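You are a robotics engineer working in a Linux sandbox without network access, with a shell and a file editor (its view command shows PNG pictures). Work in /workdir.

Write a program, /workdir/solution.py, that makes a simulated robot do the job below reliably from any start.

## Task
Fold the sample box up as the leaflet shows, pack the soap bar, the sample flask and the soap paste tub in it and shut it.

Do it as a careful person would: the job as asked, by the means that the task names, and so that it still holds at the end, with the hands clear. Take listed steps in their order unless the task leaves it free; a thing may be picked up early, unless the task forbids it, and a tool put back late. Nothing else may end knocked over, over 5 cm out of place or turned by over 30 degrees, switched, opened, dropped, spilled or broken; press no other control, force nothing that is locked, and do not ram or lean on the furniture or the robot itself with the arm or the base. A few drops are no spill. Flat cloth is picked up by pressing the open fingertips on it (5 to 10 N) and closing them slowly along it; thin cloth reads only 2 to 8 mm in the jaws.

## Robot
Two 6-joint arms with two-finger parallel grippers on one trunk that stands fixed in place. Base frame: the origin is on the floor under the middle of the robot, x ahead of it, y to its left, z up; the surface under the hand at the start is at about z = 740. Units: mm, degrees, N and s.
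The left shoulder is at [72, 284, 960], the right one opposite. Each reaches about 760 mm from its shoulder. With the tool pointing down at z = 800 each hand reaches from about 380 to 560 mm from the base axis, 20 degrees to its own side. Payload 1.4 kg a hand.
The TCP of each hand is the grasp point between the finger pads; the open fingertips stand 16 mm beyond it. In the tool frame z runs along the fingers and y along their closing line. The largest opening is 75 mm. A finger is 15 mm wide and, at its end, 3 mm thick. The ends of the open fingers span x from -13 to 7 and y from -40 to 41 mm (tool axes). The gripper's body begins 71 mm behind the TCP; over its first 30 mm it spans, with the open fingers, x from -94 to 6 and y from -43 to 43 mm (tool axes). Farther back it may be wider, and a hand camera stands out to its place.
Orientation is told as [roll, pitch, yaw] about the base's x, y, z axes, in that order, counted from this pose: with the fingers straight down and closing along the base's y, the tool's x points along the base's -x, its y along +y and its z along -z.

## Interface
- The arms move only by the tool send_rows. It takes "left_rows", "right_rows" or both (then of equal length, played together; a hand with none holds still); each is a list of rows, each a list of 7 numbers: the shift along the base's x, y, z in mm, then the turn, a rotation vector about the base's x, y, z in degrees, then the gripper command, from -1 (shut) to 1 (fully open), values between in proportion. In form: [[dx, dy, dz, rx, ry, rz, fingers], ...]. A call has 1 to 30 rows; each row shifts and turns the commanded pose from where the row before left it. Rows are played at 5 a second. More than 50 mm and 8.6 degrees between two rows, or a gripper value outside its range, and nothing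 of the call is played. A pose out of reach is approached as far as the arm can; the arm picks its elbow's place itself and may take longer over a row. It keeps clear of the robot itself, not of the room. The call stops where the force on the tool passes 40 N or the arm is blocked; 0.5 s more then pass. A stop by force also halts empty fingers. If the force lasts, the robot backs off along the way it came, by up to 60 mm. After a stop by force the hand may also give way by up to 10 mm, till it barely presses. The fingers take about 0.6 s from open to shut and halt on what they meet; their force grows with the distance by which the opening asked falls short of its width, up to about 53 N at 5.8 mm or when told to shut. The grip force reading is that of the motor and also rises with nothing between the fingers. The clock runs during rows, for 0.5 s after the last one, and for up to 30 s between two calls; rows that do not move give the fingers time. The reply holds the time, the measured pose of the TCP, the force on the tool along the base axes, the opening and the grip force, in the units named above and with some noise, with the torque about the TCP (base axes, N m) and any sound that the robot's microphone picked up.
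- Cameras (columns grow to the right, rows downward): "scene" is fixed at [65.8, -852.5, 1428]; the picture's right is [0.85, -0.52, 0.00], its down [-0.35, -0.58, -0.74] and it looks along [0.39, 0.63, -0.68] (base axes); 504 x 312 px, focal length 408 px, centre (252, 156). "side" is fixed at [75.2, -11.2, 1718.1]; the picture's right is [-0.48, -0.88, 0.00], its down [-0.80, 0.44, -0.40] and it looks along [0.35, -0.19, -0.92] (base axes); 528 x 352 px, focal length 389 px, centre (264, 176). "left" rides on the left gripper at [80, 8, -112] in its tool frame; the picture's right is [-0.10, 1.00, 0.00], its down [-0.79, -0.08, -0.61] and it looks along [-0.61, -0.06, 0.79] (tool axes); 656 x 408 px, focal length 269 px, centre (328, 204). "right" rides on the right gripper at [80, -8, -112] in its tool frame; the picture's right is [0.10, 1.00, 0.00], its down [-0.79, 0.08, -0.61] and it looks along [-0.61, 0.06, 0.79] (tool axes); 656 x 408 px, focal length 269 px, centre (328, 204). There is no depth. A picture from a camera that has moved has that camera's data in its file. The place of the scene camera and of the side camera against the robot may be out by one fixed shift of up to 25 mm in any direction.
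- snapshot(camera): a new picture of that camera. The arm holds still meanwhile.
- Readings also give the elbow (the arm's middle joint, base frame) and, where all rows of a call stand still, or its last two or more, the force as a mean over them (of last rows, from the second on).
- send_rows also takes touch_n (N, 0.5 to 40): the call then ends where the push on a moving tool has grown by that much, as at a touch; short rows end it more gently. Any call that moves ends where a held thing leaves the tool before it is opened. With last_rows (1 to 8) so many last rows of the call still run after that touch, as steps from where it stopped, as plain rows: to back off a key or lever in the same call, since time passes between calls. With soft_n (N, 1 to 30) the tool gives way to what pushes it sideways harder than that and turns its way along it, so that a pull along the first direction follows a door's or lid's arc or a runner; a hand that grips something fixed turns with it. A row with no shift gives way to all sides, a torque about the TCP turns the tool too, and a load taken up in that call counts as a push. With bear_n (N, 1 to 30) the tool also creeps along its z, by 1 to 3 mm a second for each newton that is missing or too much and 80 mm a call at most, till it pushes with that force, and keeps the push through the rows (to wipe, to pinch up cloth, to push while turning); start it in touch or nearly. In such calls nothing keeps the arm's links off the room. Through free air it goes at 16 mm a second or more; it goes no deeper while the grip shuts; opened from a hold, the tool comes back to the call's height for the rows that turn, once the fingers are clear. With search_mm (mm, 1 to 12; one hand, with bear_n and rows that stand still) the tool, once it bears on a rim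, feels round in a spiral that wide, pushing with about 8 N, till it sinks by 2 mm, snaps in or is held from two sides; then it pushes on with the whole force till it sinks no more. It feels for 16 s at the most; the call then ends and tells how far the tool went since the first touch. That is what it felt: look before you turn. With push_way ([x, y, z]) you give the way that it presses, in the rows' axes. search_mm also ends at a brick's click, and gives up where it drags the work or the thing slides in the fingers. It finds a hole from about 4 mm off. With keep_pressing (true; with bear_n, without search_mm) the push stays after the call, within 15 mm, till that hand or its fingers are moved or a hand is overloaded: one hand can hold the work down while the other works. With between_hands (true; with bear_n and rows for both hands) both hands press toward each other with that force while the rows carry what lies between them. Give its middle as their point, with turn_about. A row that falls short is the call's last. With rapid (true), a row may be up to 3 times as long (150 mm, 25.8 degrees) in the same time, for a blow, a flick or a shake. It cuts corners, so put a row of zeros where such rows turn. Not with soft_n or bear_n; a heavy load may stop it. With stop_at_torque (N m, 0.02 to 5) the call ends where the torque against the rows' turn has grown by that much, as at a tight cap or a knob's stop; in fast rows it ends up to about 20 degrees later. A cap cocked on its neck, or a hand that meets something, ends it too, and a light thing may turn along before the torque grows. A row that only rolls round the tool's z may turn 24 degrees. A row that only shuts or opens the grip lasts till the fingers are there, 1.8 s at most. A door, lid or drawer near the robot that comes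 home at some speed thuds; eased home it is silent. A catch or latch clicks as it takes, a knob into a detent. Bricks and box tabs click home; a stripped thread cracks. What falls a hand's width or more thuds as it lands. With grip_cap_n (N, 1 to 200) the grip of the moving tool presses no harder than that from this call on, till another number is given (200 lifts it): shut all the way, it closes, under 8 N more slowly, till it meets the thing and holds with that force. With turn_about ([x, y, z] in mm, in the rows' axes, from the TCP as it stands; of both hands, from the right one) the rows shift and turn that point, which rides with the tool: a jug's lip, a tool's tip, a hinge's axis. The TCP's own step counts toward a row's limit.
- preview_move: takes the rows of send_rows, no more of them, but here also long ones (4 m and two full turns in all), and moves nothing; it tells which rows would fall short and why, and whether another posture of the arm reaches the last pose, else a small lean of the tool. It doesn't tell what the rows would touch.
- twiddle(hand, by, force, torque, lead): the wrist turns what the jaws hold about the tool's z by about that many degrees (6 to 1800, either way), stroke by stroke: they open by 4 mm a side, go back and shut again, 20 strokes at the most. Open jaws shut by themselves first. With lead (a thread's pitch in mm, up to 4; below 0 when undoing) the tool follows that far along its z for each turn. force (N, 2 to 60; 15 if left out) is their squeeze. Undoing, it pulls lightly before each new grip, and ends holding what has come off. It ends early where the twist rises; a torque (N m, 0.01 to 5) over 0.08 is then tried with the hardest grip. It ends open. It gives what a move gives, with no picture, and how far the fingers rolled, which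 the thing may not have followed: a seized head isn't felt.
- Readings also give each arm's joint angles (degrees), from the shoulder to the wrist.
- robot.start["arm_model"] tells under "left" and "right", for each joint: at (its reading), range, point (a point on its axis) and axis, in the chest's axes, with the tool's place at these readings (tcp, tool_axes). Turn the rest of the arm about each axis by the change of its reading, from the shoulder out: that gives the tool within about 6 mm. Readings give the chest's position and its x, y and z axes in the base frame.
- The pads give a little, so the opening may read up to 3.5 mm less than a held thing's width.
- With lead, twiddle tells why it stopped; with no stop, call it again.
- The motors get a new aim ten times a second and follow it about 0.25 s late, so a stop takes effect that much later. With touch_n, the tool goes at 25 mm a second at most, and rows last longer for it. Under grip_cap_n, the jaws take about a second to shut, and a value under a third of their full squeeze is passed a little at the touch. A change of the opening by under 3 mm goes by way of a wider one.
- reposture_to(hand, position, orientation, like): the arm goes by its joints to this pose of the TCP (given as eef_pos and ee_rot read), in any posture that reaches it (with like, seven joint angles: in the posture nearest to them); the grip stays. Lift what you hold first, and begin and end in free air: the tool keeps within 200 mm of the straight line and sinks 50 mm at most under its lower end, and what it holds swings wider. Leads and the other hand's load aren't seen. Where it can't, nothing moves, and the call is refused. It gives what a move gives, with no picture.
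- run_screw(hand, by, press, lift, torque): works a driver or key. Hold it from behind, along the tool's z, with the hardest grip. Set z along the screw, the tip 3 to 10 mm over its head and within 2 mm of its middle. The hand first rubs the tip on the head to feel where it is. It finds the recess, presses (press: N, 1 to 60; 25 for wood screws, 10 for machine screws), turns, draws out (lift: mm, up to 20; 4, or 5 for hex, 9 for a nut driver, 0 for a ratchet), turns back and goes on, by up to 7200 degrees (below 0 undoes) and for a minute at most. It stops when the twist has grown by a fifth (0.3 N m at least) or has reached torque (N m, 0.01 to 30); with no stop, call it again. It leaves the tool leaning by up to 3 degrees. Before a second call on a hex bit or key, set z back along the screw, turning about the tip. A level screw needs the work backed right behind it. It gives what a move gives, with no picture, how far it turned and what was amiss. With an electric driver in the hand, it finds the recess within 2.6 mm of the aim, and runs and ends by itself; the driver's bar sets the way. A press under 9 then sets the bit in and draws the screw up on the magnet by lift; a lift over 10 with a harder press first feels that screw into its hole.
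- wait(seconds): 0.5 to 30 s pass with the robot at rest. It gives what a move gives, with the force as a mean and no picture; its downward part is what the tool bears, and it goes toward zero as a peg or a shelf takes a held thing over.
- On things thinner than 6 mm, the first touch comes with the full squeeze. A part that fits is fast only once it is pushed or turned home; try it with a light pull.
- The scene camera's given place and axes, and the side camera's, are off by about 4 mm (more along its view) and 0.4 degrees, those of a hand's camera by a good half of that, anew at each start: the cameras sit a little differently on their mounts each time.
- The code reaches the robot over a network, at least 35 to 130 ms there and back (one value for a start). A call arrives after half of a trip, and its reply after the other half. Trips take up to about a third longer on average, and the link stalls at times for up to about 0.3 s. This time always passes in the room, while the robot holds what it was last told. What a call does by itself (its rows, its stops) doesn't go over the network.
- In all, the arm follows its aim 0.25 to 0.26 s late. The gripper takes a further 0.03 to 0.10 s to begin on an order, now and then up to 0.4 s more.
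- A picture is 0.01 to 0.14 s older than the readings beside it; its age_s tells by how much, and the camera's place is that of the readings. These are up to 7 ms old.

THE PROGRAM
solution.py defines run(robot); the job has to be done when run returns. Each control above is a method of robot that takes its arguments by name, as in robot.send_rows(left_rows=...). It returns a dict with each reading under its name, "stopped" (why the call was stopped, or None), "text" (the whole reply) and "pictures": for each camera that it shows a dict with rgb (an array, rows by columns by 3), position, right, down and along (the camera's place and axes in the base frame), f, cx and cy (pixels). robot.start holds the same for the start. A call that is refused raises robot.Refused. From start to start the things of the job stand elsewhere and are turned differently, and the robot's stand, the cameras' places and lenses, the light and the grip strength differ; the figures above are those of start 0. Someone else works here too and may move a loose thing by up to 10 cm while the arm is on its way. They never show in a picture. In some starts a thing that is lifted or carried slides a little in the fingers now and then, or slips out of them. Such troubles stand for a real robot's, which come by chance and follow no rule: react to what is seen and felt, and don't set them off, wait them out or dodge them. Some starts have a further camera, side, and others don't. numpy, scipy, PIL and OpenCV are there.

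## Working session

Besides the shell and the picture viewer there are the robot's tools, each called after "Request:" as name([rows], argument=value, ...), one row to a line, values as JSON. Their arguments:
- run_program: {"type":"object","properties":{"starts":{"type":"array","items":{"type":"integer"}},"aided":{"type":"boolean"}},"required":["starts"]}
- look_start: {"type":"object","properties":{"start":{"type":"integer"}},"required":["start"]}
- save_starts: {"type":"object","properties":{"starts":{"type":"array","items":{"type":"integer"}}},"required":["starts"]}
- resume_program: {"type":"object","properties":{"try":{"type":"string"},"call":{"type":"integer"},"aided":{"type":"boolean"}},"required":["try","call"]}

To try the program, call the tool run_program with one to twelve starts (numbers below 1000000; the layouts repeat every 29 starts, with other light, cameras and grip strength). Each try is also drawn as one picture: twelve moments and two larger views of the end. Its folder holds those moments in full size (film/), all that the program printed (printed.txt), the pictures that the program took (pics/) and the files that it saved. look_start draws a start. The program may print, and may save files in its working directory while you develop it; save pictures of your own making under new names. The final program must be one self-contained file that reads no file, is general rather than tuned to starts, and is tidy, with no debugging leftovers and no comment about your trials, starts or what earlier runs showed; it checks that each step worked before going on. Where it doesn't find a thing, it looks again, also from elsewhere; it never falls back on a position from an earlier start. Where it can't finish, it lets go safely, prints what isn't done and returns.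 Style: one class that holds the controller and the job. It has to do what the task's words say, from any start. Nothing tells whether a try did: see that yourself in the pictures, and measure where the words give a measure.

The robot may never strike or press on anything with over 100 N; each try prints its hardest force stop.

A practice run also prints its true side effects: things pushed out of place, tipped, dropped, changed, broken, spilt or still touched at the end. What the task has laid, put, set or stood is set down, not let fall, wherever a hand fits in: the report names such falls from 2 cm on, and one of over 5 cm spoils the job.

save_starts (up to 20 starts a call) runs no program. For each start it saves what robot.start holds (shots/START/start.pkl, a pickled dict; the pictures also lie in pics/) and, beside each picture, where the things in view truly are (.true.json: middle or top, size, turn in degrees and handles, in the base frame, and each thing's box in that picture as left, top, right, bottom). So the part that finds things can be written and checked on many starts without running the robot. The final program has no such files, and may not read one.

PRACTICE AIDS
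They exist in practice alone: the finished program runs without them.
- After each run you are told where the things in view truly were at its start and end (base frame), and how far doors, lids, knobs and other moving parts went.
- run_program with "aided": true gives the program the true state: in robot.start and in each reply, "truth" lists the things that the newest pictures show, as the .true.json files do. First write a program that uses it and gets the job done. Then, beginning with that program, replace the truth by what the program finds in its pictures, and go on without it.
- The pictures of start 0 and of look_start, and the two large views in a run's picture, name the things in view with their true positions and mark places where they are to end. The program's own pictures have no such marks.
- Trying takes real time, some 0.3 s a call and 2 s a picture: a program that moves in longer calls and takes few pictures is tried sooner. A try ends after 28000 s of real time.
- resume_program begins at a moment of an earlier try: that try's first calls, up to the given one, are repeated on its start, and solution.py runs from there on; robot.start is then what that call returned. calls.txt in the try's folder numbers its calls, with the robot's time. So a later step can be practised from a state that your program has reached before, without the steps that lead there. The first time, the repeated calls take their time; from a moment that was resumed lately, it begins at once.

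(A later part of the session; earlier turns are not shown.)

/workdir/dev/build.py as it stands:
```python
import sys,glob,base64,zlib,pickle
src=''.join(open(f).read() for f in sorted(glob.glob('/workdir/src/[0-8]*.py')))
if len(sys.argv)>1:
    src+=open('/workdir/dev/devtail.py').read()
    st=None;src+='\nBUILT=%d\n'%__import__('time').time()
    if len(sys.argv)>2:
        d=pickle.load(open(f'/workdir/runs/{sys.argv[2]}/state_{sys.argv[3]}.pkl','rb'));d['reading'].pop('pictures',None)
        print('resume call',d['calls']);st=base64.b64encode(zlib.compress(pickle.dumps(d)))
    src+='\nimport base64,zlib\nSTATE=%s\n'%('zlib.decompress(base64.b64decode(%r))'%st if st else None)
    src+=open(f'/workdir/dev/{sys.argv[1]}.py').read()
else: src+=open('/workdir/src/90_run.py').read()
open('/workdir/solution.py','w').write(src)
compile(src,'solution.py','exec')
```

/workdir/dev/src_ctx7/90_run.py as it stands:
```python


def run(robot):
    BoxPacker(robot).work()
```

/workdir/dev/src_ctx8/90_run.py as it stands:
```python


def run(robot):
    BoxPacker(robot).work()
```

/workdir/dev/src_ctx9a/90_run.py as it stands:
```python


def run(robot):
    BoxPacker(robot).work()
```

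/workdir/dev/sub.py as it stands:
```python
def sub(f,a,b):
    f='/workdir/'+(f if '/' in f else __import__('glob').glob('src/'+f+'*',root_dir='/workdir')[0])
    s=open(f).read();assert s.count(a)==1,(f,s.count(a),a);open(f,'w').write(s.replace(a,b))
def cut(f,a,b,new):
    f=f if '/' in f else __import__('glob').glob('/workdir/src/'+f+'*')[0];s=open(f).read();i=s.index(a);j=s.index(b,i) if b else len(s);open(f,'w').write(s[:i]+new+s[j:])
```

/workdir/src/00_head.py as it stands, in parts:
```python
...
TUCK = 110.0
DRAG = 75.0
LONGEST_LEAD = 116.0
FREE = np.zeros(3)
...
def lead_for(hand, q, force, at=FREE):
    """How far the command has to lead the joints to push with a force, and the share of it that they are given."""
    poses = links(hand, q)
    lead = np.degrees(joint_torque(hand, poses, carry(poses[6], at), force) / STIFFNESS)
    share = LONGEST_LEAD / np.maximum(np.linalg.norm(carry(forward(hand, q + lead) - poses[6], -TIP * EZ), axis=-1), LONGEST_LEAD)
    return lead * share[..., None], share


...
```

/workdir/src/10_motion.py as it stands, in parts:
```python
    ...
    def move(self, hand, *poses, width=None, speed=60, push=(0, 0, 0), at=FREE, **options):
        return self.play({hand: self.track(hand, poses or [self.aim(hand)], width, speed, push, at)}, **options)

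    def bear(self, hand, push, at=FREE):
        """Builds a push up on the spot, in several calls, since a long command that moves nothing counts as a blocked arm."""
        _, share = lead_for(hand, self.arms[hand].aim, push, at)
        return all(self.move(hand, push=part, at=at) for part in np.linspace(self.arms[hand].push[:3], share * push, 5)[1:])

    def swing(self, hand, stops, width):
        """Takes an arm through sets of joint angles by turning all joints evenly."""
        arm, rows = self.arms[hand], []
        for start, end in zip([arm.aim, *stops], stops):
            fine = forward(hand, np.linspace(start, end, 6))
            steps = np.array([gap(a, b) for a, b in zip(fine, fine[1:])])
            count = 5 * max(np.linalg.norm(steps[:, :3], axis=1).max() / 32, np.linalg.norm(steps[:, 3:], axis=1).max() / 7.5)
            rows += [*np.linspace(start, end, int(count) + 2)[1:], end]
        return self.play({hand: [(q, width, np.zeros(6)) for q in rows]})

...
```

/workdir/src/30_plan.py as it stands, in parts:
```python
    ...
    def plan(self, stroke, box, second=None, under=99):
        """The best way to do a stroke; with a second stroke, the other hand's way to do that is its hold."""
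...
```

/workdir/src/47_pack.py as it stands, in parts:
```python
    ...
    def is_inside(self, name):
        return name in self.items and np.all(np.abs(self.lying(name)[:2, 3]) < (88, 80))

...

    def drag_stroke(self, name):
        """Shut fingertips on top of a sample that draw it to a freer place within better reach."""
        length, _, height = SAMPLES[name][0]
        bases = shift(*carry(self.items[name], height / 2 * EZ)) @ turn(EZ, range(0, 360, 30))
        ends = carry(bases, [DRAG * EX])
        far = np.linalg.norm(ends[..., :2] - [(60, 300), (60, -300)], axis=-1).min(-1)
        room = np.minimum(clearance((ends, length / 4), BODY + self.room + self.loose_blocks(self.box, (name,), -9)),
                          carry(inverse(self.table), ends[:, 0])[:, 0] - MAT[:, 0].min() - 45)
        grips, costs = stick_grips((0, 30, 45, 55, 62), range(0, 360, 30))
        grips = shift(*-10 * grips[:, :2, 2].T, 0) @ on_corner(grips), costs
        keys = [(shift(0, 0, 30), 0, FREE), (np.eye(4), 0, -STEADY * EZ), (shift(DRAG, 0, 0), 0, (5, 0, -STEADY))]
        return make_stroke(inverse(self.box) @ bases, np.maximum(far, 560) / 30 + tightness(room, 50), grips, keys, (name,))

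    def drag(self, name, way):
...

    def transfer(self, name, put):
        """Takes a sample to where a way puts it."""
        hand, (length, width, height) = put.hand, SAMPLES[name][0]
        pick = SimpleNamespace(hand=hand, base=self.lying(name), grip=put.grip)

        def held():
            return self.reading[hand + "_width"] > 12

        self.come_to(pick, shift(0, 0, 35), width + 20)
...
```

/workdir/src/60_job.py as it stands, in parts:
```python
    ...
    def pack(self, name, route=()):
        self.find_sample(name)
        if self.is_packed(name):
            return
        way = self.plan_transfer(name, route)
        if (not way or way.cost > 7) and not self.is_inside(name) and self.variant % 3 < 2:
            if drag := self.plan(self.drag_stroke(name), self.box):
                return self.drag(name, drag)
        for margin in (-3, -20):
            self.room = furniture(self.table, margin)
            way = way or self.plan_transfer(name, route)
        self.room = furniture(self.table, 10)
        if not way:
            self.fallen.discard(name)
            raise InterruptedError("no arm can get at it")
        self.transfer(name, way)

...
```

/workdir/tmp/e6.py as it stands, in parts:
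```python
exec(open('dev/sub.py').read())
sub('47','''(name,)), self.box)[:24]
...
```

```bash
cd /workdir; cp -r src dev/src_ctx9b; cat > tmp/e.py <<'EOF'
exec(open('dev/sub.py').read())
cut('10','    def bear(','    def swing(','''    def bear(self, hand, push, at=FREE):
        """Builds a push up on the spot, or a gentler one where so long a lead counts as a blocked arm."""
        push = push * lead_for(hand, self.arms[hand].aim, push, at)[1]
        return any(self.move(hand, push=0.5 * part * push, at=at) and self.move(hand, push=part * push, at=at) for part in (1, 0.75))

''')
cut('47','    def drag_stroke(','    def transfer(','')
sub('60','''        if (not way or way.cost > 7) and not self.is_inside(name) and self.variant % 3 < 2:
            if drag := self.plan(self.drag_stroke(name), self.box):
                return self.drag(name, drag)
''','')
sub('00','DRAG = 75.0\n','')
sub('00','LONGEST_LEAD = 116.0','LONGEST_LEAD = 112.0')
EOF
python3 tmp/e.py; cat dev/sub.py; grep -n "def bear" -A7 src/10_motion.py; grep -n "def transfer" -B4 src/47_pack.py; cat src/48_lid.py src/05_strokes.py; cat dev/devtail.py dev/all.py
```

```text
def sub(f,a,b):
    f='/workdir/'+(f if '/' in f else __import__('glob').glob('src/'+f+'*',root_dir='/workdir')[0])
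    s=open(f).read();assert s.count(a)==1,(f,s.count(a),a);open(f,'w').write(s.replace(a,b))
def cut(f,a,b,new):
    f=f if '/' in f else __import__('glob').glob('/workdir/src/'+f+'*')[0];s=open(f).read();i=s.index(a);j=s.index(b,i) if b else len(s);open(f,'w').write(s[:i]+new+s[j:])
135:    def bear(self, hand, push, at=FREE):
136-        """Builds a push up on the spot, or a gentler one where so long a lead counts as a blocked arm."""
137-        push = push * lead_for(hand, self.arms[hand].aim, push, at)[1]
138-        return any(self.move(hand, push=0.5 * part * push, at=at) and self.move(hand, push=part * push, at=at) for part in (1, 0.75))
139-
140-    def swing(self, hand, stops, width):
141-        """Takes an arm through sets of joint angles by turning all joints evenly."""
142-        arm, rows = self.arms[hand], []
58-                stops = [way.base for way in stops], [way.cost for way in stops]
59-                ways = self.sample_ways(name, sample_grips(size, True), here, stops) or ways
60-        return ways[0] if ways else None
61-
62:    def transfer(self, name, put):
    def lid_sweep(self):
        return np.concatenate([self.card_points(LID[1:], {"back wall": angle}) for angle in np.linspace(self.angles["back wall"], 90, 9)[1:]])

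    def open_stroke(self):
        """Jaws on a wing that take the lid up and half way back; the wing pivots between the pads as far as the hand lags."""
        angles, crease = np.array([0, 0, 16, 32, 48, 67, 48, 32, 32]), self.crease("back wall")
        poses = crease @ turn(EX, angles - self.angles["back wall"]) @ inverse(crease) @ shift(0, 0, np.r_[30, np.zeros(7), 40])
        grips, costs = (np.concatenate(part) for part in zip(*(self.pinch_grips(name, (-15, 15)) for name in WINGS)))
        lags = np.array([[0], [0.3], [0.6]])
        pivots = shift(0, 0, -10) @ turn(EY, (-lags * np.sign(grips[:, 0, 1]))[..., None] * angles) @ shift(0, 0, 10)
        grips, costs = np.concatenate(grips[:, None] @ pivots), np.concatenate(costs / 2 + lags)
        blocks = self.loose_blocks(self.box, (*WINGS, *SAMPLES), -9)
        clear = ((clearance(hand_balls(self.box @ grips, 30), blocks) > 5) & (grips[..., 2, 2] < -0.72)).all(1)
        return make_stroke([np.eye(4)], [0], (grips[clear], costs[clear]), [(pose, 30, FREE) for pose in poses], LID, sweep=self.lid_sweep())

    def raise_lid(self, way):
        self.approach(way, way.keys[0], 30)
        self.go(way, np.eye(4), speed=40)
        self.grip(way.hand, 0, grip_cap_n=16)
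        self.check_card(way.hand)
        self.go(way, *way.keys[2:6], push=1.8 * EZ)
        self.note(self.robot.wait(seconds=10))
        self.go(way, *way.keys[6:8])
        self.grip(way.hand, 30, grip_cap_n=200)
        self.go(way, way.keys[8])
        self.angles["back wall"] = 22

    @staticmethod
    def lid_key(angle, sprung):
        """A key with the shut fingers behind the lid, which stands at an angle to the table.

        A lid that has sprung open is met near its crease, so that the back wall comes up with it.
        """
        wall = min(angle, np.interp(angle, (100, 157), (50, 90)) if sprung else 90)
        inset = np.interp(angle, (90, 140, 157), (135, 100, 75) if sprung else (40, 60, 75))
        lid = turn(EX, wall) @ shift(0, 49, 0) @ turn(EX, angle - wall)
        tip = carry(lid, (0, 153, -3.5)) - carry(turn(EX, max(70, angle)), inset * EY)
        push = carry(turn(EX, np.interp(angle, (20, 60, 100, 160), (70, 70, 100, 170))), np.interp(angle, (60, 135), (1.5, 2.2)) * EZ)
        return shift(*tip[:2], max(tip[2], 4)) @ turn(EX, -35), 0, push

    def lid_keys(self):
        """The keys that push the lid up and over, and those that take it on down once the other hand has left the box."""
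        _, y, z = self.edge("lid")
        first = min(np.degrees(np.arctan2(z, y - 81.5)) - 2, 75)
        return [[self.lid_key(angle, self.angles["lid"] > 25) for angle in angles] for angles in (np.linspace(first, 126, 49), range(127, 158))]

    @staticmethod
    def tuck_key(lid, flap, force=0, width=WIDE_FORK):
        """A key with one fingertip on the flap and the other on the lid."""
        edge = shift(0, 0, 49) @ turn(EX, lid) @ shift(0, 152.9, 0)
        front = carry(edge @ turn(EX, flap), (0, 27, -CARD / 2))
        tilt = lid - 180 + np.degrees(np.arcsin((carry(inverse(edge), front)[2] + CARD / 2) / width))
        return shift(*front) @ turn(EX, tilt) @ shift(0, width / 2, 0), width, (0, force, -1.5)

    def soap_key(self):
        return shift(22 * np.sign(self.lying("soap bar")[0, 3]), -106, 23.5) @ turn(EX, 33)

    def shut_stroke(self):
        lean, yaw = grid(range(-30, 31, 15), range(0, 181, 30))
        grips = turn(EY, lean) @ turn(EZ, yaw) @ DOWN, (lean / 30) ** 2
        up, down = self.lid_keys()
        keys = [(shift(0, 30, 10) @ up[0][0], 0, FREE), *up[::16], down[-1],
                (shift(0, 30, 80) @ turn(EX, -25), 0, FREE), (shift(0, 8, 2) @ turn(EX, -25), 0, -HOLD * EZ)]
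        return make_stroke([self.crease("back wall")], [0], grips, keys, LID + EARS[2:], sweep=self.lid_sweep())

    def tuck_stroke(self):
        keys = [(shift(0, 0, 45) @ self.soap_key(), 0, FREE), (self.soap_key(), 0, -14 * EZ),
                (shift(0, -10, 25) @ self.tuck_key(157, 60, 0, FORK)[0], FORK, FREE), self.tuck_key(157, 60, 0, FORK),
                self.tuck_key(170, TUCK, 6, FORK), self.tuck_key(160, TUCK, 8), (shift(0, -146 + FORK / 2, 52), FORK, -8 * EZ),
                (shift(0, -146 + FORK / 2, 85), FORK, FREE)]
        return make_stroke([self.crease("back wall")], [0], jaw_grips(), keys, LID + FRONT + tuple(SAMPLES), 3)

    def lower_lid(self, way, fork):
        """Pushes the lid over while the other hand holds the box down, and lets that hand take it over."""
        up, down = self.lid_keys()
        self.approach(fork, shift(0, 0, 45) @ self.soap_key(), 0)
        self.press(fork, self.soap_key(), 14)
        self.come_to(way, shift(0, 30, 10) @ up[0][0], 0)
        self.go(way, up[0][0])
        self.follow(way, up)
        self.go(fork)
        self.go(fork, shift(0, -30, 45) @ self.soap_key())
        self.angles.update({"back wall": 90, "lid": 36})
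        self.travel(fork.hand, REST)
        self.follow(way, down)
        self.settle(way.hand, 2.5)
        first = self.tuck_key(157, self.angles["lid flap"], 0, FORK)[0]
        self.angles["lid"] = 67
        self.come_to(fork, shift(0, -10, 25) @ first, FORK)
        self.go(fork, shift(0, 0, 12) @ first)
        self.settle(fork.hand, 2)
        self.go(fork, first, push=-1.5 * EZ, speed=20)
        self.go(way, shift(0, 15, 15) @ down[-1][0])

    def back_up_box(self, way):
        """Stands the shut fingers on the mat behind the back wall; gives how far the box can still go back."""
        stand = turn(EX, -25)
        stand = shift(0, 2.5 - tip_corner(stand @ way.grip, -EY)[1], -CARD / 2 - tip_corner(stand @ way.grip, -EZ)[2]) @ stand
        self.go(way, shift(0, 15, 80) @ stand, shift(0, 6, 20) @ stand)
        self.press(way, stand, HOLD)
        return np.clip(tip_corner(self.reached(way) @ way.grip, -EY)[1] - CARD / 2, 0, 6)

    def tuck_flap(self, fork, force):
        """Bends the flap in with the flat of a finger and leads it past the front wall; comes back where it doesn't go in."""
        bend = [self.tuck_key(*part) for part in np.linspace((157, self.angles["lid flap"], 0), (160, TUCK, force), 24)]
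        lower = [self.tuck_key(lid, TUCK, force) for lid in np.linspace(160, 170, 20)]
        self.follow(fork, bend)
        level = shift(0, 0, (bend[-1][0] - self.reached(fork))[2, 3])
        self.follow(fork, [(level @ key, *rest) for key, *rest in lower])
        tucked = (self.reached(fork) - lower[-1][0])[2, 3] < 5.5
        if not tucked:
            self.follow(fork, (bend + lower)[::-1])
        return tucked

    def shut_lid(self, way):
        fork, widths = way.hold, np.linspace(FORK, WIDE_FORK, 8)
        self.lower_lid(way, fork)
        fork.base = fork.base @ shift(0, self.back_up_box(way), 0)
        self.follow(fork, [self.tuck_key(157, self.angles["lid flap"], 0, width) for width in widths])
        if any(self.tuck_flap(fork, force) for force in (7.5, 9, 10)):
            self.follow(fork, [self.tuck_key(170, TUCK, width / 10, width) for width in widths[::-1]])
            self.go(fork, shift(0, -158 + FORK / 2, 57), push=-2 * EZ, speed=15)
            for force in range(2, 14):
                self.go(fork, shift(0, -152 + FORK / 2, 52), push=-force * EZ, speed=15)
                if carry(self.reached(fork), FORK / 2 * EY)[2] < 49.5:
                    break
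            self.note(self.robot.wait(seconds=20))
            self.angles.update({"back wall": 88, "lid": 92, "lid flap": 88})
        self.go(fork)
        self.go(fork, shift(0, 0, 33) @ self.reached(fork), speed=30)
        self.go(way)
        self.go(way, shift(0, 25, 70) @ self.reached(way))

def make_stroke(bases, base_costs, grips, keys, touches=(), alone=0, sweep=(FREE,)):
    """What a hand has to do: for one base and one grip, its fingertips pass base @ key @ grip for all keys.

    A key is a pose, an opening and a push in the base's axes; grips come with their costs, and may change from key to key.
    At the last keys, as many as alone says, the other hand is no longer in the way. The card passes the points of the sweep.
    """
    poses, widths, pushes = (np.array(part, float) for part in zip(*keys))
    return SimpleNamespace(bases=np.array(bases), base_costs=np.array(base_costs), grips=grips[0].reshape(len(grips[0]), -1, 4, 4),
                           grip_costs=grips[1], keys=poses, widths=widths, pushes=pushes, touches=touches, sweep=np.array(sweep),
                           shared=np.arange(len(keys)) < len(keys) - alone)


def jaw_grips(pitches=range(-40, 41, 10)):
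    """Hands that point down and close along y, pitched about that line."""
    pitch, flip = grid(pitches, (0, 180))
    return shift(0, 0, 5.5 * np.abs(np.sin(np.radians(pitch)))) @ turn(EY, pitch) @ turn(EZ, flip) @ DOWN, (pitch / 30) ** 2


def sample_grips(size, askew):
    """Jaws across a sample, from the middle of its underside; askew, also off its middle and off its axes."""
    oblong, offsets = size[0] > size[1], np.linspace(-1, 1, 5) * (size[0] / 2 - 13) * askew
    yaws = range(0, 180, 15) if not oblong else (-30, -15, 0, 15, 30) if askew else (0,)
    pitches = np.outer((-1, 1), (0, 10, 20, 30, 40, 45 * askew, 50))
    x, yaw, roll, pitch, flip = grid(np.unique(offsets), yaws, range(-10, 11, 10 - 5 * askew), np.unique(pitches), (0, 180))
    grips = turn(EZ, yaw * (1 - oblong)) @ shift(x, 0, 12 + 0.55 * np.abs(roll)) @ turn(EZ, yaw * oblong)
    grips = grips @ turn(EX, roll) @ turn(EY, pitch) @ turn(EZ, flip) @ DOWN @ shift(0, 0, 7)
    firm = np.linalg.norm(grips[:, :2, 3], axis=1) < size[0] / 2 - (9 if oblong else 16)
    return grips[firm], ((pitch / 45) ** 2 + (roll / 9) ** 2 + (4.5 * x / size[0]) ** 2 + (yaw / 20) ** 2 * oblong)[firm]


def stick_grips(leans, yaws=range(0, 360, 45)):
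    """Shut hands that point down or lean in any direction."""
    lean, way, yaw = grid(leans, range(0, 360, 30), yaws)
    keep = (lean > 0) | (way == 0)
    return (turn(EZ, way) @ turn(EY, lean) @ turn(EZ, yaw - way) @ DOWN)[keep], (lean[keep] / 40) ** 2


def tip_corner(pose, direction):
    """The corner of the shut fingertips that stands out farthest in a direction."""
    return pose[..., :3, 3] + (pose[..., :3, :3] * (np.clip(5 * (direction @ pose[..., :3, :3]), -1, 1) * (5.5, 3, 0))[..., None, :]).sum(-1)


def on_corner(grips):
    return shift(*-tip_corner(grips, -EZ).T) @ grips


def hold_stroke(places=(0, 35), force=HOLD):
    """Pressing the shut fingertips on flat card, at one of some places along the box."""
    x, y = grid((-45, 0, 45), places)
    grips, costs = stick_grips((0, 20, 40, 55), range(0, 360, 60))
    return make_stroke(shift(x, y, CARD), (x / 100) ** 2, (on_corner(grips), costs), [(np.eye(4), 0, -force * EZ)])


def lift_pose(tilt, width, height=0):
    """Jaws across a panel, tilted about the fingertip that stands in its crease."""
    return shift(0, 0, height) @ turn(EX, tilt) @ shift(0, width / 2, 0)


def ajar_width(angle):
    """The opening at which upright jaws hold a panel at an angle."""
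    return 2 + BITE / np.tan(np.radians(np.clip(angle, 15, 90)))


def pinch_pose(length, width):
    """Upright jaws that hold a panel between a pad on its edge and a fingertip on its face."""
    angle = np.arctan2(BITE, max(width - 2, 0))
    return shift(0, length * np.cos(angle) + (CARD - max(width, CARD)) / 2, max(1, length * np.sin(angle) - BITE))


def view_stroke(target, distances, width=75):
    """Holding the hand's camera on a point of the box."""
    grips, _ = stick_grips((0, 20, 40), range(0, 360, 30))
    distances = np.array(distances, float)
    grips = grips[:, None] @ shift(0.42 * distances - 80, 0, 128 - 0.91 * distances)
    grips = grips.reshape(-1, 4, 4)
    costs = 5 * (1 + grips[:, 2, :3] @ (-0.42, 0, 0.91))
    high = grips[:, 2, 3] + target[2] - width / 2 * np.abs(grips[:, 2, 1]) > 45
    return make_stroke([shift(*target)], [0], (grips[high], costs[high]), [(np.eye(4), width, FREE)])


def furniture(table, margin):
    """The leaflet, two walls and the things on the next table, as blocks."""
    board = table @ shift(-96, 0, 0) @ turn(EY, 36)
    blocks = [(board, (0, -212, 0), (20, 212, 330)), (board, (0, -170, 0), (200, 170, 330)), (table, (100, -999, -700), (999, 999, 999)),
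              (table, (-999, 535, -700), (999, 999, 999)), (table, (-380, -999, -700), (999, -565, 170))]
    return [(pose, np.subtract(low, margin), np.add(high, margin)) for pose, low, high in blocks]



import pickle, time, os, sys
DRY=globals().get('DRY');MODE='guard'
np.set_printoptions(precision=1, suppress=True, linewidth=200)
SH={'inner wall':'iw','wall top':'wt','front wall':'fw','back wall':'bw','lid':'lid','lid flap':'flap','left side':'Ls','right side':'Rs','left front ear':'Lfe','right front ear':'Rfe','left back ear':'Lbe','right back ear':'Rbe','left lid wing':'Lw','right lid wing':'Rw'}
class Link:
    def __init__(s, robot, owner): s.r=robot; s.o=owner; s.start=robot.start; s.Refused=robot.Refused
    def __getattr__(s, name):
        def call(**k):
            try: r=getattr(s.r,name)(**k)
            except s.Refused as e: s.o.p('!! refused',name,str(e)[:150]);raise
            s.o.calls+=1
            if 'truth' in r:
                s.o.seen=r['truth']
                for t in r['truth']: s.o.T[t['name'].replace('sample box ','')]=t
            if r.get('stopped') or 'out of reach' in r['text']: s.o.p(s.o.calls,'stop',(r['stopped'] or '')[8:200],*[l[:150] for l in r['text'].split('\n') if 'reach' in l],*['w%.1f g%.0f'%(r[h+'_width'],r[h+'_gripper_force']) for h in HANDS],s.o.truth())
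            return r
        return call
class Dev(BoxPacker):
    def __init__(s, robot, state=None):
        s.calls=0; s.T={}; s.seen=robot.start.get('truth',[])
        for t in s.seen: s.T[t['name'].replace('sample box ','')]=t
        if state: s.__dict__.update(pickle.loads(state)); s.robot=Link(robot,s)
        else: super().__init__(Link(robot,s))
        s.log=open('log.txt','w')
        for a in s.arms.values(): a.__dict__.setdefault('load',np.zeros((0,3)));a.push=np.r_[a.push,0,0][:6]
    def p(s,*a): print(*a,file=s.log,flush=True)
    def mark(s,name):
        pickle.dump({k:v for k,v in s.__dict__.items() if k not in('robot','log','fit')},open(f'state_{name}.pkl','wb'))
        s.p('MARK',name,'call',s.calls)
    def truth(s):
        o=[]
        for t in s.seen:
            n=t['name'].replace('sample box ','')
            if n in SH and (abs(t['now'])>0.5 or (SH[n]+'=')[:3] in getattr(s,'told',{})): o.append('%s=%.0f'%(SH[n],t['now']+1e-3))
            if n in SAMPLES or 'leaflet' in n: o.append('%s(%d %d %d y%d t%d)'%(n[-3:],*t['centre'],t['yaw'],t['tilt']))
            if t['name']=='sample box': o.append('box(%d %d %d y%d t%d)'%(*t['centre'],t['yaw'],t['tilt']))
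        new=[x for x in sorted(o) if s.__dict__.setdefault('told',{}).get(x[:3])!=x];s.told.update({x[:3]:x for x in new})
        return ' '.join(new)
    def true_place(s):
        b=s.T['sample box'];return np.array([*b['centre'][:2],b['yaw']])
    def play(s,tracks,**k):
        for h,t in tracks.items():
            m=min(leeway(q) for q,*_ in t)
            if m<2: s.p('!! leeway',h,round(m),min((q for q,*_ in t),key=leeway))
            assert m>-5
        q0={h:s.read_joints(h) for h in tracks}
        try: return super().play(tracks,**k)
        finally:
            with open('moves.pk','ab') as f:
                for h in tracks: a=s.arms[h];pickle.dump((h,sys._getframe(1).f_code.co_name,q0[h],s.read_joints(h),joints_for(h,a.sent@shift(0,0,TIP)),a.way,a.push,a.aim-s.true_joints(h),len(tracks[h])),f)
            r=s.reading;B=inverse(s.box) if s.box is not None else np.eye(4)
            extra=[l for l in r['text'].split('\n') if not l.startswith(('left_','right_','chest','clock','left joints','right joints')) and 'mean' not in l and 'stops so far' not in l]
            s.p(s.calls,r['clock'],*['%s aim%s e%s F%s w%.1f g%.0f'%(h[0].upper(),(B@s.aim(h))[:3,3].round().astype(int),gap(B@s.aim(h),B@s.tip(h))[:3],(B[:3,:3]@r[h+'_ft_force']).round().astype(int),r[h+'_width'],r[h+'_gripper_force']) for h in tracks],*extra,s.truth())
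    def look(s,camera):
        v=super().look(camera)
        pickle.dump(dict({k:x for k,x in v.items() if k not in('image','mat','hidden','covered','plain','edges')},angles=s.angles,T=s.T,seen=s.seen,box=s.box,arms=s.arms,reading={k:x for k,x in s.reading.items() if k!='pictures'}),open('v%03d_%s.pkl'%(s.calls,camera),'wb'))
        v['file']='v%03d_%s.pkl'%(s.calls,camera);s.p(s.calls,'look',camera,s.truth())
        return v
    def find_mount(s,*a):
        if not DRY: super().find_mount(*a)
    def fit_blank(s,view,guess,reach):
        if DRY: return guess,0,0
        t=time.process_time();o=super().fit_blank(view,guess,reach);s.p('  fit_blank seen',o[2],gap(guess,o[0]),'%.1fs'%(time.process_time()-t));return o
    def calibrate(s):
        super().calibrate();s.p('  calib',s.box_state()[:3],*[s.arms[h].error[:6] for h in HANDS])
    def survey(s):
        super().survey()
        for x in s.sightings: del x.view
        s.scene_pose=1
        if s.T: s.off=s.box@inverse(on_table(*s.true_place()))
        s.p('  survey',s.scene_shift,gap(np.eye(4),s.table),list(s.items))
    def compare(s,tag,guard):
        if not s.T or not hasattr(s,'off'): return s.p('  vis',tag,s.box_state().round().astype(int),*[s.lying(n)[:3,3].round() for n in s.items])
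        B=s.off@on_table(*s.true_place());e=gap(np.eye(4),inverse(B)@s.box)[[0,1,5]]
        t={n:s.T[n]['now'] if n in s.T and not(s.locked and n in FRONT+SIDES) else s.angles[n] for n in PANELS};d={n:s.angles[n]-t[n] for n in PANELS}
        d['inner wall']+=d.pop('wall top')+d['front wall'];d['lid']+=d['back wall']
        it={n:(s.items[n][:3,3]-carry(s.off,s.T[n]['centre'])) for n in s.items if n in s.T}
        bad=guard and (np.abs(e).max()>9 or max(map(abs,d.values()))>13)
        s.p('!! vision' if bad else '  vis',tag,e,*['%s=%.0f(%.0f)'%(SH[n],s.angles[n],t[n]) for n in d if guard and abs(d[n])>3],*['%s%s'%(n[-3:],x.round()) for n,x in it.items() if guard and np.abs(x).max()>8])
        if bad and MODE=='guard': s.put_box(B);s.angles.update(t)
    def observe(s,*a):
        t=time.process_time();super().observe(*a);s.compare('obs %.0fs'%(time.process_time()-t),1)
    def check_box(s,w):
        try: super().check_box(w)
        finally: s.compare('chk',0)
    def track_box(s,views,m):
        pickle.dump(([v['file'] for v in views],s.box_state(),m,s.locked),open('tracks.pk','ab'))
        q=super().track_box(views,m);s.p('  sure %.2f'%q,len(views));return q
    def track_sample(s,name,view):
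        P,q=s.sight_sample(name,view);s.p('  sample',name,'%.2f'%q,P[:3,3]-carry(getattr(s,'off',np.eye(4)),s.T[name]['centre']) if name in s.T else '')
        return super().track_sample(name,view)
    def check_sample(s,name,view):
        P,q=s.sight_sample(name,view);t=carry(getattr(s,'off',np.eye(4)),s.T[name]['centre']) if name in s.T else 0;b=s.items[name]
        try: super().check_sample(name,view)
        finally: s.p('  chks',name,'%.2f'%q,*(x[:3,3]-t for x in (b,P,s.items[name])))
    def transfer(s,n,w): show(s,w);super().transfer(n,w)
    def prepare(s,*a,**k):
        t=time.process_time();w=super().prepare(*a,**k);show(s,w);return w
    def slide_box(s,t):
        s.p('=to',gap(np.eye(4),inverse(s.table)@t[-1])[[0,1,5]].round());super().slide_box(t)
    def check_card(s,h):
        if not DRY: super().check_card(h)
    def attempt(s,words,method,arguments):
        s.n=getattr(s,'n',0)+1;s.p('== STEP',s.n,words);t=time.process_time()
        def m(*a):
            try: method(*a)
            except InterruptedError as e: s.p('!! failed',e);raise
        super().attempt(words,m,arguments);s.mark(str(s.n));s.p('cpu %.0f'%(time.process_time()-t))
        s.tr=getattr(s,'tr',[])+[words]
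        if s.n>=globals().get('LAST',99) or s.tr.count(words)>=globals().get('MAXTRY',4)+('ear' in words) or time.time()>BUILT+globals().get('MINUTES',60)*60: raise SystemExit
def retruth(c):
    if not hasattr(c,'off'): c.off=c.box@inverse(on_table(*c.true_place()))
    c.box=c.off@on_table(*c.true_place())

def trueroom(c):
    for n in ('soap bar','sample flask','soap paste tub'):
        if n in c.T:
            t=c.T[n];c.items[n]=getattr(c,'off',np.eye(4))@shift(*t['centre'])@turn(EZ,t['yaw'])
def show(c,w):
    for x in (w,getattr(w,'hold',None)):
        if x: R=(x.base@x.grip);c.p('  way',x.hand,'cost %.2f'%x.cost,'base',x.base[:3,3],'z',R[:3,2],'x',R[:3,0])
def setroom(c,tb):
    P=c.table=on_table(*tb)
    c.room=furniture(P,10)
def trueangles(c):
    for n in PANELS:
        if n in c.T: c.angles[n]=c.T[n]['now']
def run(robot):
    if time.time()>BUILT+900 and not STATE: return print('late')
    c=Dev(robot,STATE)
    if STATE: c.survey=lambda:None
    t=time.time()
    try: c.work()
    except SystemExit: pass
    finally: c.p('END began %.0f real %.0f cpu %.0f'%(t-BUILT,time.time()-t,time.process_time()))
```

```bash
cd /workdir; sed -i "s/MODE='guard'/MODE='log'/" dev/devtail.py; grep -n "MODE" dev/devtail.py; cat dev/fs; dev/fs 19 3; tail -n 12 tmp/flow.txt | cut -c1-400; python3 dev/build.py all
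```

```text
3:DRY=globals().get('DRY');MODE='log'
81:        if bad and MODE=='guard': s.put_box(B);s.angles.update(t)
#!/bin/bash
cd /workdir; timeout 570 python3 dev/flow.py "$@" 2>&1| grep -v "^The box" > tmp/flow.txt; awk '{n=gsub(/>\(/,">("); s=$0; if (s ~ /FAIL|LEE|Not |Error/) print "\n",$1,$2,$3,n,substr(s,length(s)-130); else printf "%s ok(%d %s) ", $1,n,$3}' tmp/flow.txt
19 ok(8 51s) 3 ok(5 28s) 19 (45) 51s | Rs l0.4 | Ls l0.8 | Lfe | Rfe | Rfe | Lbe | Lbe | Rbe | iw >(-375,0,-10) r3.5 | fold_front r1.0 >(-335,-60,110) l4.3 | Lw >(-275,0,120) r2.2 | Lw r2.2 | Rw >(-215,-60,90) r3.2 | Rw >(-195,-60,90) r0.8 | flap >(-235,-150,40) r4.1 | fold_back >(-255,-90,70) l3.9 | ask l9.1 | ask l0.3 | bar r1.9 | bar l0.8 | tub r2.5 | shut_box >(-255,-90,90) r4.0
3 (0) 28s | Rs l1.4 | Ls l1.7 | Lfe | Lfe | Rfe >(-315,30,10) l3.9 | Rfe >(-355,-30,10) l3.7 | Lbe | Rbe | iw >(-335,120,0) l3.5 | fold_front >(-375,0,-20) r3.0 | Lw l1.8 | Lw l1.8 | Rw l1.4 | Rw l1.4 | flap l0.5 | fold_back l2.6 | ask l1.3 | bar l0.7 | tub r3.5 | shut_box >(-355,-60,-10) l3.9
```

Request:
run_program(starts=[32,35,47,68,54,31,41,52,30,48,36,38], aided=true)

```text
start 32: the program crashed; ended at 2079 s after 840 calls; force stops 0; side effects: sample box back is still touched; picture: runs/091_start32/film.png
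truly, at the start (base frame, mm): sample box middle [432.0, 201.0, 741.0], turned 22.0 degrees; soap bar middle [463.0, -67.0, 751.0], turned 164.0 degrees; sample box inside top [432.0, 202.0, 743.0], turned 22.0 degrees; sample flask middle [383.0, -171.0, 750.0], turned -1.0 degrees; soap paste tub middle [563.0, -175.0, 750.0], turned -31.0 degrees; sample box left side middle [324.0, 158.0, 741.0], turned to 0.0 degrees (shut 90.0, open 0.0); sample box left back ear middle [285.0, 257.0, 741.0], turned to 0.0 degrees (shut 90.0, open 0.0); sample box left front ear middle [364.0, 58.0, 741.0], turned to -0.0 degrees (shut 90.0, open 0.0); sample box back wall middle [393.0, 300.0, 741.0], turned to -0.0 degrees (shut 90.0, open 0.0); sample box front wall middle [471.0, 102.0, 741.0], turned to -0.0 degrees (shut 90.0, open 0.0); sample box wall top middle [481.0, 76.0, 741.0], turned to -0.0 degrees (shut 90.0, open 0.0); sample box left lid wing middle [256.0, 358.0, 741.0], turned to 0.0 degrees (shut 90.0, open 0.0); sample box inner wall middle [491.0, 50.0, 741.0], turned to -0.0 degrees (shut 90.0, open 0.0); sample box lid middle [356.0, 394.0, 741.0], turned to -0.0 degrees (shut 90.0, open 0.0); sample box right side middle [540.0, 243.0, 741.0], turned to 0.0 degrees (shut 90.0, open 0.0); sample box right back ear middle [501.0, 342.0, 741.0], turned to 0.0 degrees (shut 90.0, open 0.0)
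truly, at the end (base frame, mm): sample box middle [363.0, 194.0, 741.0], turned -10.0 degrees; soap bar middle [394.0, 172.0, 754.0], turned 166.0 degrees; sample box inside top [364.0, 196.0, 743.0], turned -10.0 degrees; sample flask middle [366.0, 236.0, 753.0], turned -10.0 degrees; soap paste tub middle [319.0, 184.0, 753.0], turned 173.0 degrees; sample box back wall middle [382.0, 299.0, 742.0], turned to 0.5 degrees (shut 90.0, open 0.0); sample box left back ear middle [314.0, 283.0, 766.0], turned to 89.5 degrees (shut 90.0, open 0.0); sample box wall top middle [349.0, 117.0, 791.0], turned to 83.2 degrees (shut 90.0, open 0.0); sample box right back ear middle [441.0, 261.0, 766.0], turned to 88.2 degrees (shut 90.0, open 0.0); sample box inner wall middle [350.0, 121.0, 767.0], turned to 95.9 degrees (shut 90.0, open 0.0); sample box front wall middle [349.0, 114.0, 766.0], turned to 89.4 degrees (shut 90.0, open 0.0); sample box left front ear middle [288.0, 128.0, 766.0], turned to 89.6 degrees (shut 90.0, open 0.0); sample box right front ear middle [411.0, 106.0, 767.0], turned to 89.6 degrees (shut 90.0, open 0.0); sample box lid middle [400.0, 398.0, 742.0], turned to -0.5 degrees (shut 90.0, open 0.0); sample box left side middle [273.0, 211.0, 766.0], turned to 89.7 degrees (shut 90.0, open 0.0); sample box right side middle [454.0, 178.0, 766.0], turned to 88.8 degrees (shut 90.0, open 0.0)
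truly, parts that move: sample box left side turns from 90 (shut) to 0 (open) degrees: 0 at the start, 0 to 140.2 on the way, 89.7 at the end; sample box left back ear turns from 90 (shut) to 0 (open) degrees: 0 at the start, -8.6 to 151.6 on the way, 89.5 at the end; sample box left front ear turns from 90 (shut) to 0 (open) degrees: -0 at the start, -8.4 to 151 on the way, 89.6 at the end; sample box back wall turns from 90 (shut) to 0 (open) degrees: -0 at the start, -1.7 to 65.8 on the way, 0.5 at the end; sample box front wall turns from 90 (shut) to 0 (open) degrees: -0 at the start, -0.3 to 90.6 on the way, 89.4 at the end; sample box wall top turns from 90 (shut) to 0 (open) degrees: -0 at the start, -1.4 to 85 on the way, 83.2 at the end; sample box left lid wing turns from 90 (shut) to 0 (open) degrees: 0 at the start, 0 to 164 on the way, 97.9 at the end; sample box inner wall turns from 90 (shut) to 0 (open) degrees: -0 at the start, -0 to 125.3 on the way, 95.9 at the end
Could not fold the right side up: the card slipped out of the fingers
Could not pack the soap bar: it is not where it was
Traceback (most recent call last):
  File "solution.py", line 2113, in run
    try: c.work()
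         ~~~~~~^^
  File "solution.py", line 1964, in work
    self.attempt(words, action, focus)
    ~~~~~~~~~~~~^^^^^^^^^^^^^^^^^^^^^^
  File "solution.py", line 2083, in attempt
    super().attempt(words,m,arguments);s.mark(str(s.n));s.p('cpu %.0f'%(time.process_time()-t))
    ~~~~~~~~~~~~~~~^^^^^^^^^^^^^^^^^^^
  File "solution.py", line 1969, in attempt
    action()
    ~~~~~~^^
  File "solution.py", line 2081, in m
    try: method(*a)
         ~~~~~~^^^^
  File "solution.py", line 1916, in shut_box
    self.shut_lid(self.prepare(self.shut_stroke(), self.tuck_stroke(), 4))
    ~~~~~~~~~~~~~^^^^^^^^^^^^^^^^^^^^^^^^^^^^^^^^^^^^^^^^^^^^^^^^^^^^^^^^^
  File "solution.py", line 1802, in shut_lid
    self.follow(fork, [self.tuck_key(157, self.angles["lid flap"], 0, width) for width in widths])
    ~~~~~~~~~~~^^^^^^^^^^^^^^^^^^^^^^^^^^^^^^^^^^^^^^^^^^^^^^^^^^^^^^^^^^^^^^^^^^^^^^^^^^^^^^^^^^^
  File "solution.py", line 1314, in follow
    return self.play({way.hand: rows}, **options)
           ~~~~~~~~~^^^^^^^^^^^^^^^^^^^^^^^^^^^^^
  File "solution.py", line 2020, in play
    assert m>-5
           ^^^^
AssertionError

start 35: the program ran to its end; ended at 2518 s after 952 calls; force stops 0; side effects: none; picture: runs/091_start35/film.png
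truly, at the start (base frame, mm): sample box middle [421.0, 28.0, 741.0], turned 46.0 degrees; soap bar middle [612.0, -209.0, 751.0], turned 79.0 degrees; sample box inside top [420.0, 30.0, 743.0], turned 46.0 degrees; sample flask middle [637.0, -32.0, 750.0], turned -75.0 degrees; soap paste tub middle [725.0, -109.0, 750.0], turned 119.0 degrees; sample box back wall middle [345.0, 102.0, 741.0], turned to -0.0 degrees (shut 90.0, open 0.0); sample box lid middle [272.0, 173.0, 741.0], turned to 0.0 degrees (shut 90.0, open 0.0); sample box left back ear middle [264.0, 19.0, 741.0], turned to 0.0 degrees (shut 90.0, open 0.0); sample box left lid wing middle [196.0, 99.0, 741.0], turned to 0.0 degrees (shut 90.0, open 0.0); sample box right back ear middle [426.0, 185.0, 741.0], turned to 0.0 degrees (shut 90.0, open 0.0); sample box right lid wing middle [344.0, 251.0, 741.0], turned to 0.0 degrees (shut 90.0, open 0.0); sample box left side middle [340.0, -55.0, 741.0], turned to 0.0 degrees (shut 90.0, open 0.0); sample box lid flap middle [203.0, 240.0, 741.0], turned to 0.0 degrees (shut 90.0, open 0.0); sample box left front ear middle [417.0, -130.0, 741.0], turned to -0.0 degrees (shut 90.0, open 0.0); sample box right side middle [502.0, 112.0, 741.0], turned to 0.0 degrees (shut 90.0, open 0.0); sample box front wall middle [497.0, -46.0, 741.0], turned to -0.0 degrees (shut 90.0, open 0.0)
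truly, at the end (base frame, mm): sample box middle [364.0, 130.0, 741.0], turned -164.0 degrees; soap bar middle [329.0, 138.0, 754.0], turned 17.0 degrees; sample box inside top [365.0, 129.0, 743.0], turned -164.0 degrees; sample flask middle [355.0, 82.0, 753.0], turned 18.0 degrees; soap paste tub middle [391.0, 164.0, 753.0], turned -75.0 degrees; sample box wall top middle [342.0, 206.0, 791.0], turned to 85.2 degrees (shut 90.0, open 0.0); sample box front wall middle [341.0, 209.0, 766.0], turned to 89.4 degrees (shut 90.0, open 0.0); sample box right front ear middle [282.0, 188.0, 766.0], turned to 89.6 degrees (shut 90.0, open 0.0); sample box inner wall middle [343.0, 202.0, 767.0], turned to 93.9 degrees (shut 90.0, open 0.0); sample box lid flap middle [344.0, 198.0, 766.0], turned to 85.5 degrees (shut 90.0, open 0.0); sample box left front ear middle [402.0, 223.0, 766.0], turned to 89.6 degrees (shut 90.0, open 0.0); sample box lid middle [366.0, 123.0, 788.0], turned to 94.2 degrees (shut 90.0, open 0.0); sample box right lid wing middle [283.0, 102.0, 769.0], turned to 92.8 degrees (shut 90.0, open 0.0); sample box right side middle [276.0, 104.0, 766.0], turned to 89.5 degrees (shut 90.0, open 0.0); sample box left lid wing middle [447.0, 150.0, 769.0], turned to 96.0 degrees (shut 90.0, open 0.0); sample box left side middle [452.0, 156.0, 766.0], turned to 89.5 degrees (shut 90.0, open 0.0)
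truly, parts that move: sample box back wall turns from 90 (shut) to 0 (open) degrees: -0 at the start, -1.8 to 90.5 on the way, 87.6 at the end; sample box lid turns from 90 (shut) to 0 (open) degrees: 0 at the start, -1.5 to 94.3 on the way, 94.2 at the end; sample box left back ear turns from 90 (shut) to 0 (open) degrees: 0 at the start, -7.4 to 150.4 on the way, 89.4 at the end; sample box left lid wing turns from 90 (shut) to 0 (open) degrees: 0 at the start, 0 to 163.6 on the way, 96 at the end; sample box right back ear turns from 90 (shut) to 0 (open) degrees: 0 at the start, -7.7 to 149.9 on the way, 89.5 at the end; sample box right lid wing turns from 90 (shut) to 0 (open) degrees: 0 at the start, 0 to 158.4 on the way, 92.8 at the end; sample box left side turns from 90 (shut) to 0 (open) degrees: 0 at the start, 0 to 139.6 on the way, 89.5 at the end; sample box lid flap turns from 90 (shut) to 0 (open) degrees: 0 at the start, 0 to 113.8 on the way, 85.5 at the end
The box is folded, packed and shut.

start 47: the program ran to its end; ended at 2430 s after 919 calls; force stops 1, the hardest at 40 N; side effects: none; picture: runs/091_start47/film.png
truly, at the start (base frame, mm): sample box middle [424.0, 93.0, 741.0], turned 34.0 degrees; soap bar middle [553.0, -139.0, 751.0], turned -49.0 degrees; sample box inside top [423.0, 94.0, 743.0], turned 34.0 degrees; sample flask middle [683.0, -185.0, 750.0], turned 19.0 degrees; soap paste tub middle [652.0, -53.0, 750.0], turned 60.0 degrees; sample box left front ear middle [388.0, -61.0, 741.0], turned to -0.0 degrees (shut 90.0, open 0.0); sample box left back ear middle [269.0, 117.0, 741.0], turned to 0.0 degrees (shut 90.0, open 0.0); sample box left side middle [328.0, 29.0, 741.0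], turned to 0.0 degrees (shut 90.0, open 0.0); sample box left lid wing middle [220.0, 209.0, 741.0], turned to 0.0 degrees (shut 90.0, open 0.0); sample box back wall middle [365.0, 181.0, 741.0], turned to -0.0 degrees (shut 90.0, open 0.0); sample box inner wall middle [514.0, -41.0, 741.0], turned to 0.0 degrees (shut 90.0, open 0.0); sample box wall top middle [499.0, -19.0, 741.0], turned to -0.0 degrees (shut 90.0, open 0.0); sample box front wall middle [483.0, 5.0, 741.0], turned to -0.0 degrees (shut 90.0, open 0.0); sample box lid middle [309.0, 265.0, 741.0], turned to 0.0 degrees (shut 90.0, open 0.0); sample box right back ear middle [462.0, 245.0, 741.0], turned to 0.0 degrees (shut 90.0, open 0.0); sample box right side middle [521.0, 157.0, 741.0], turned to 0.0 degrees (shut 90.0, open 0.0)
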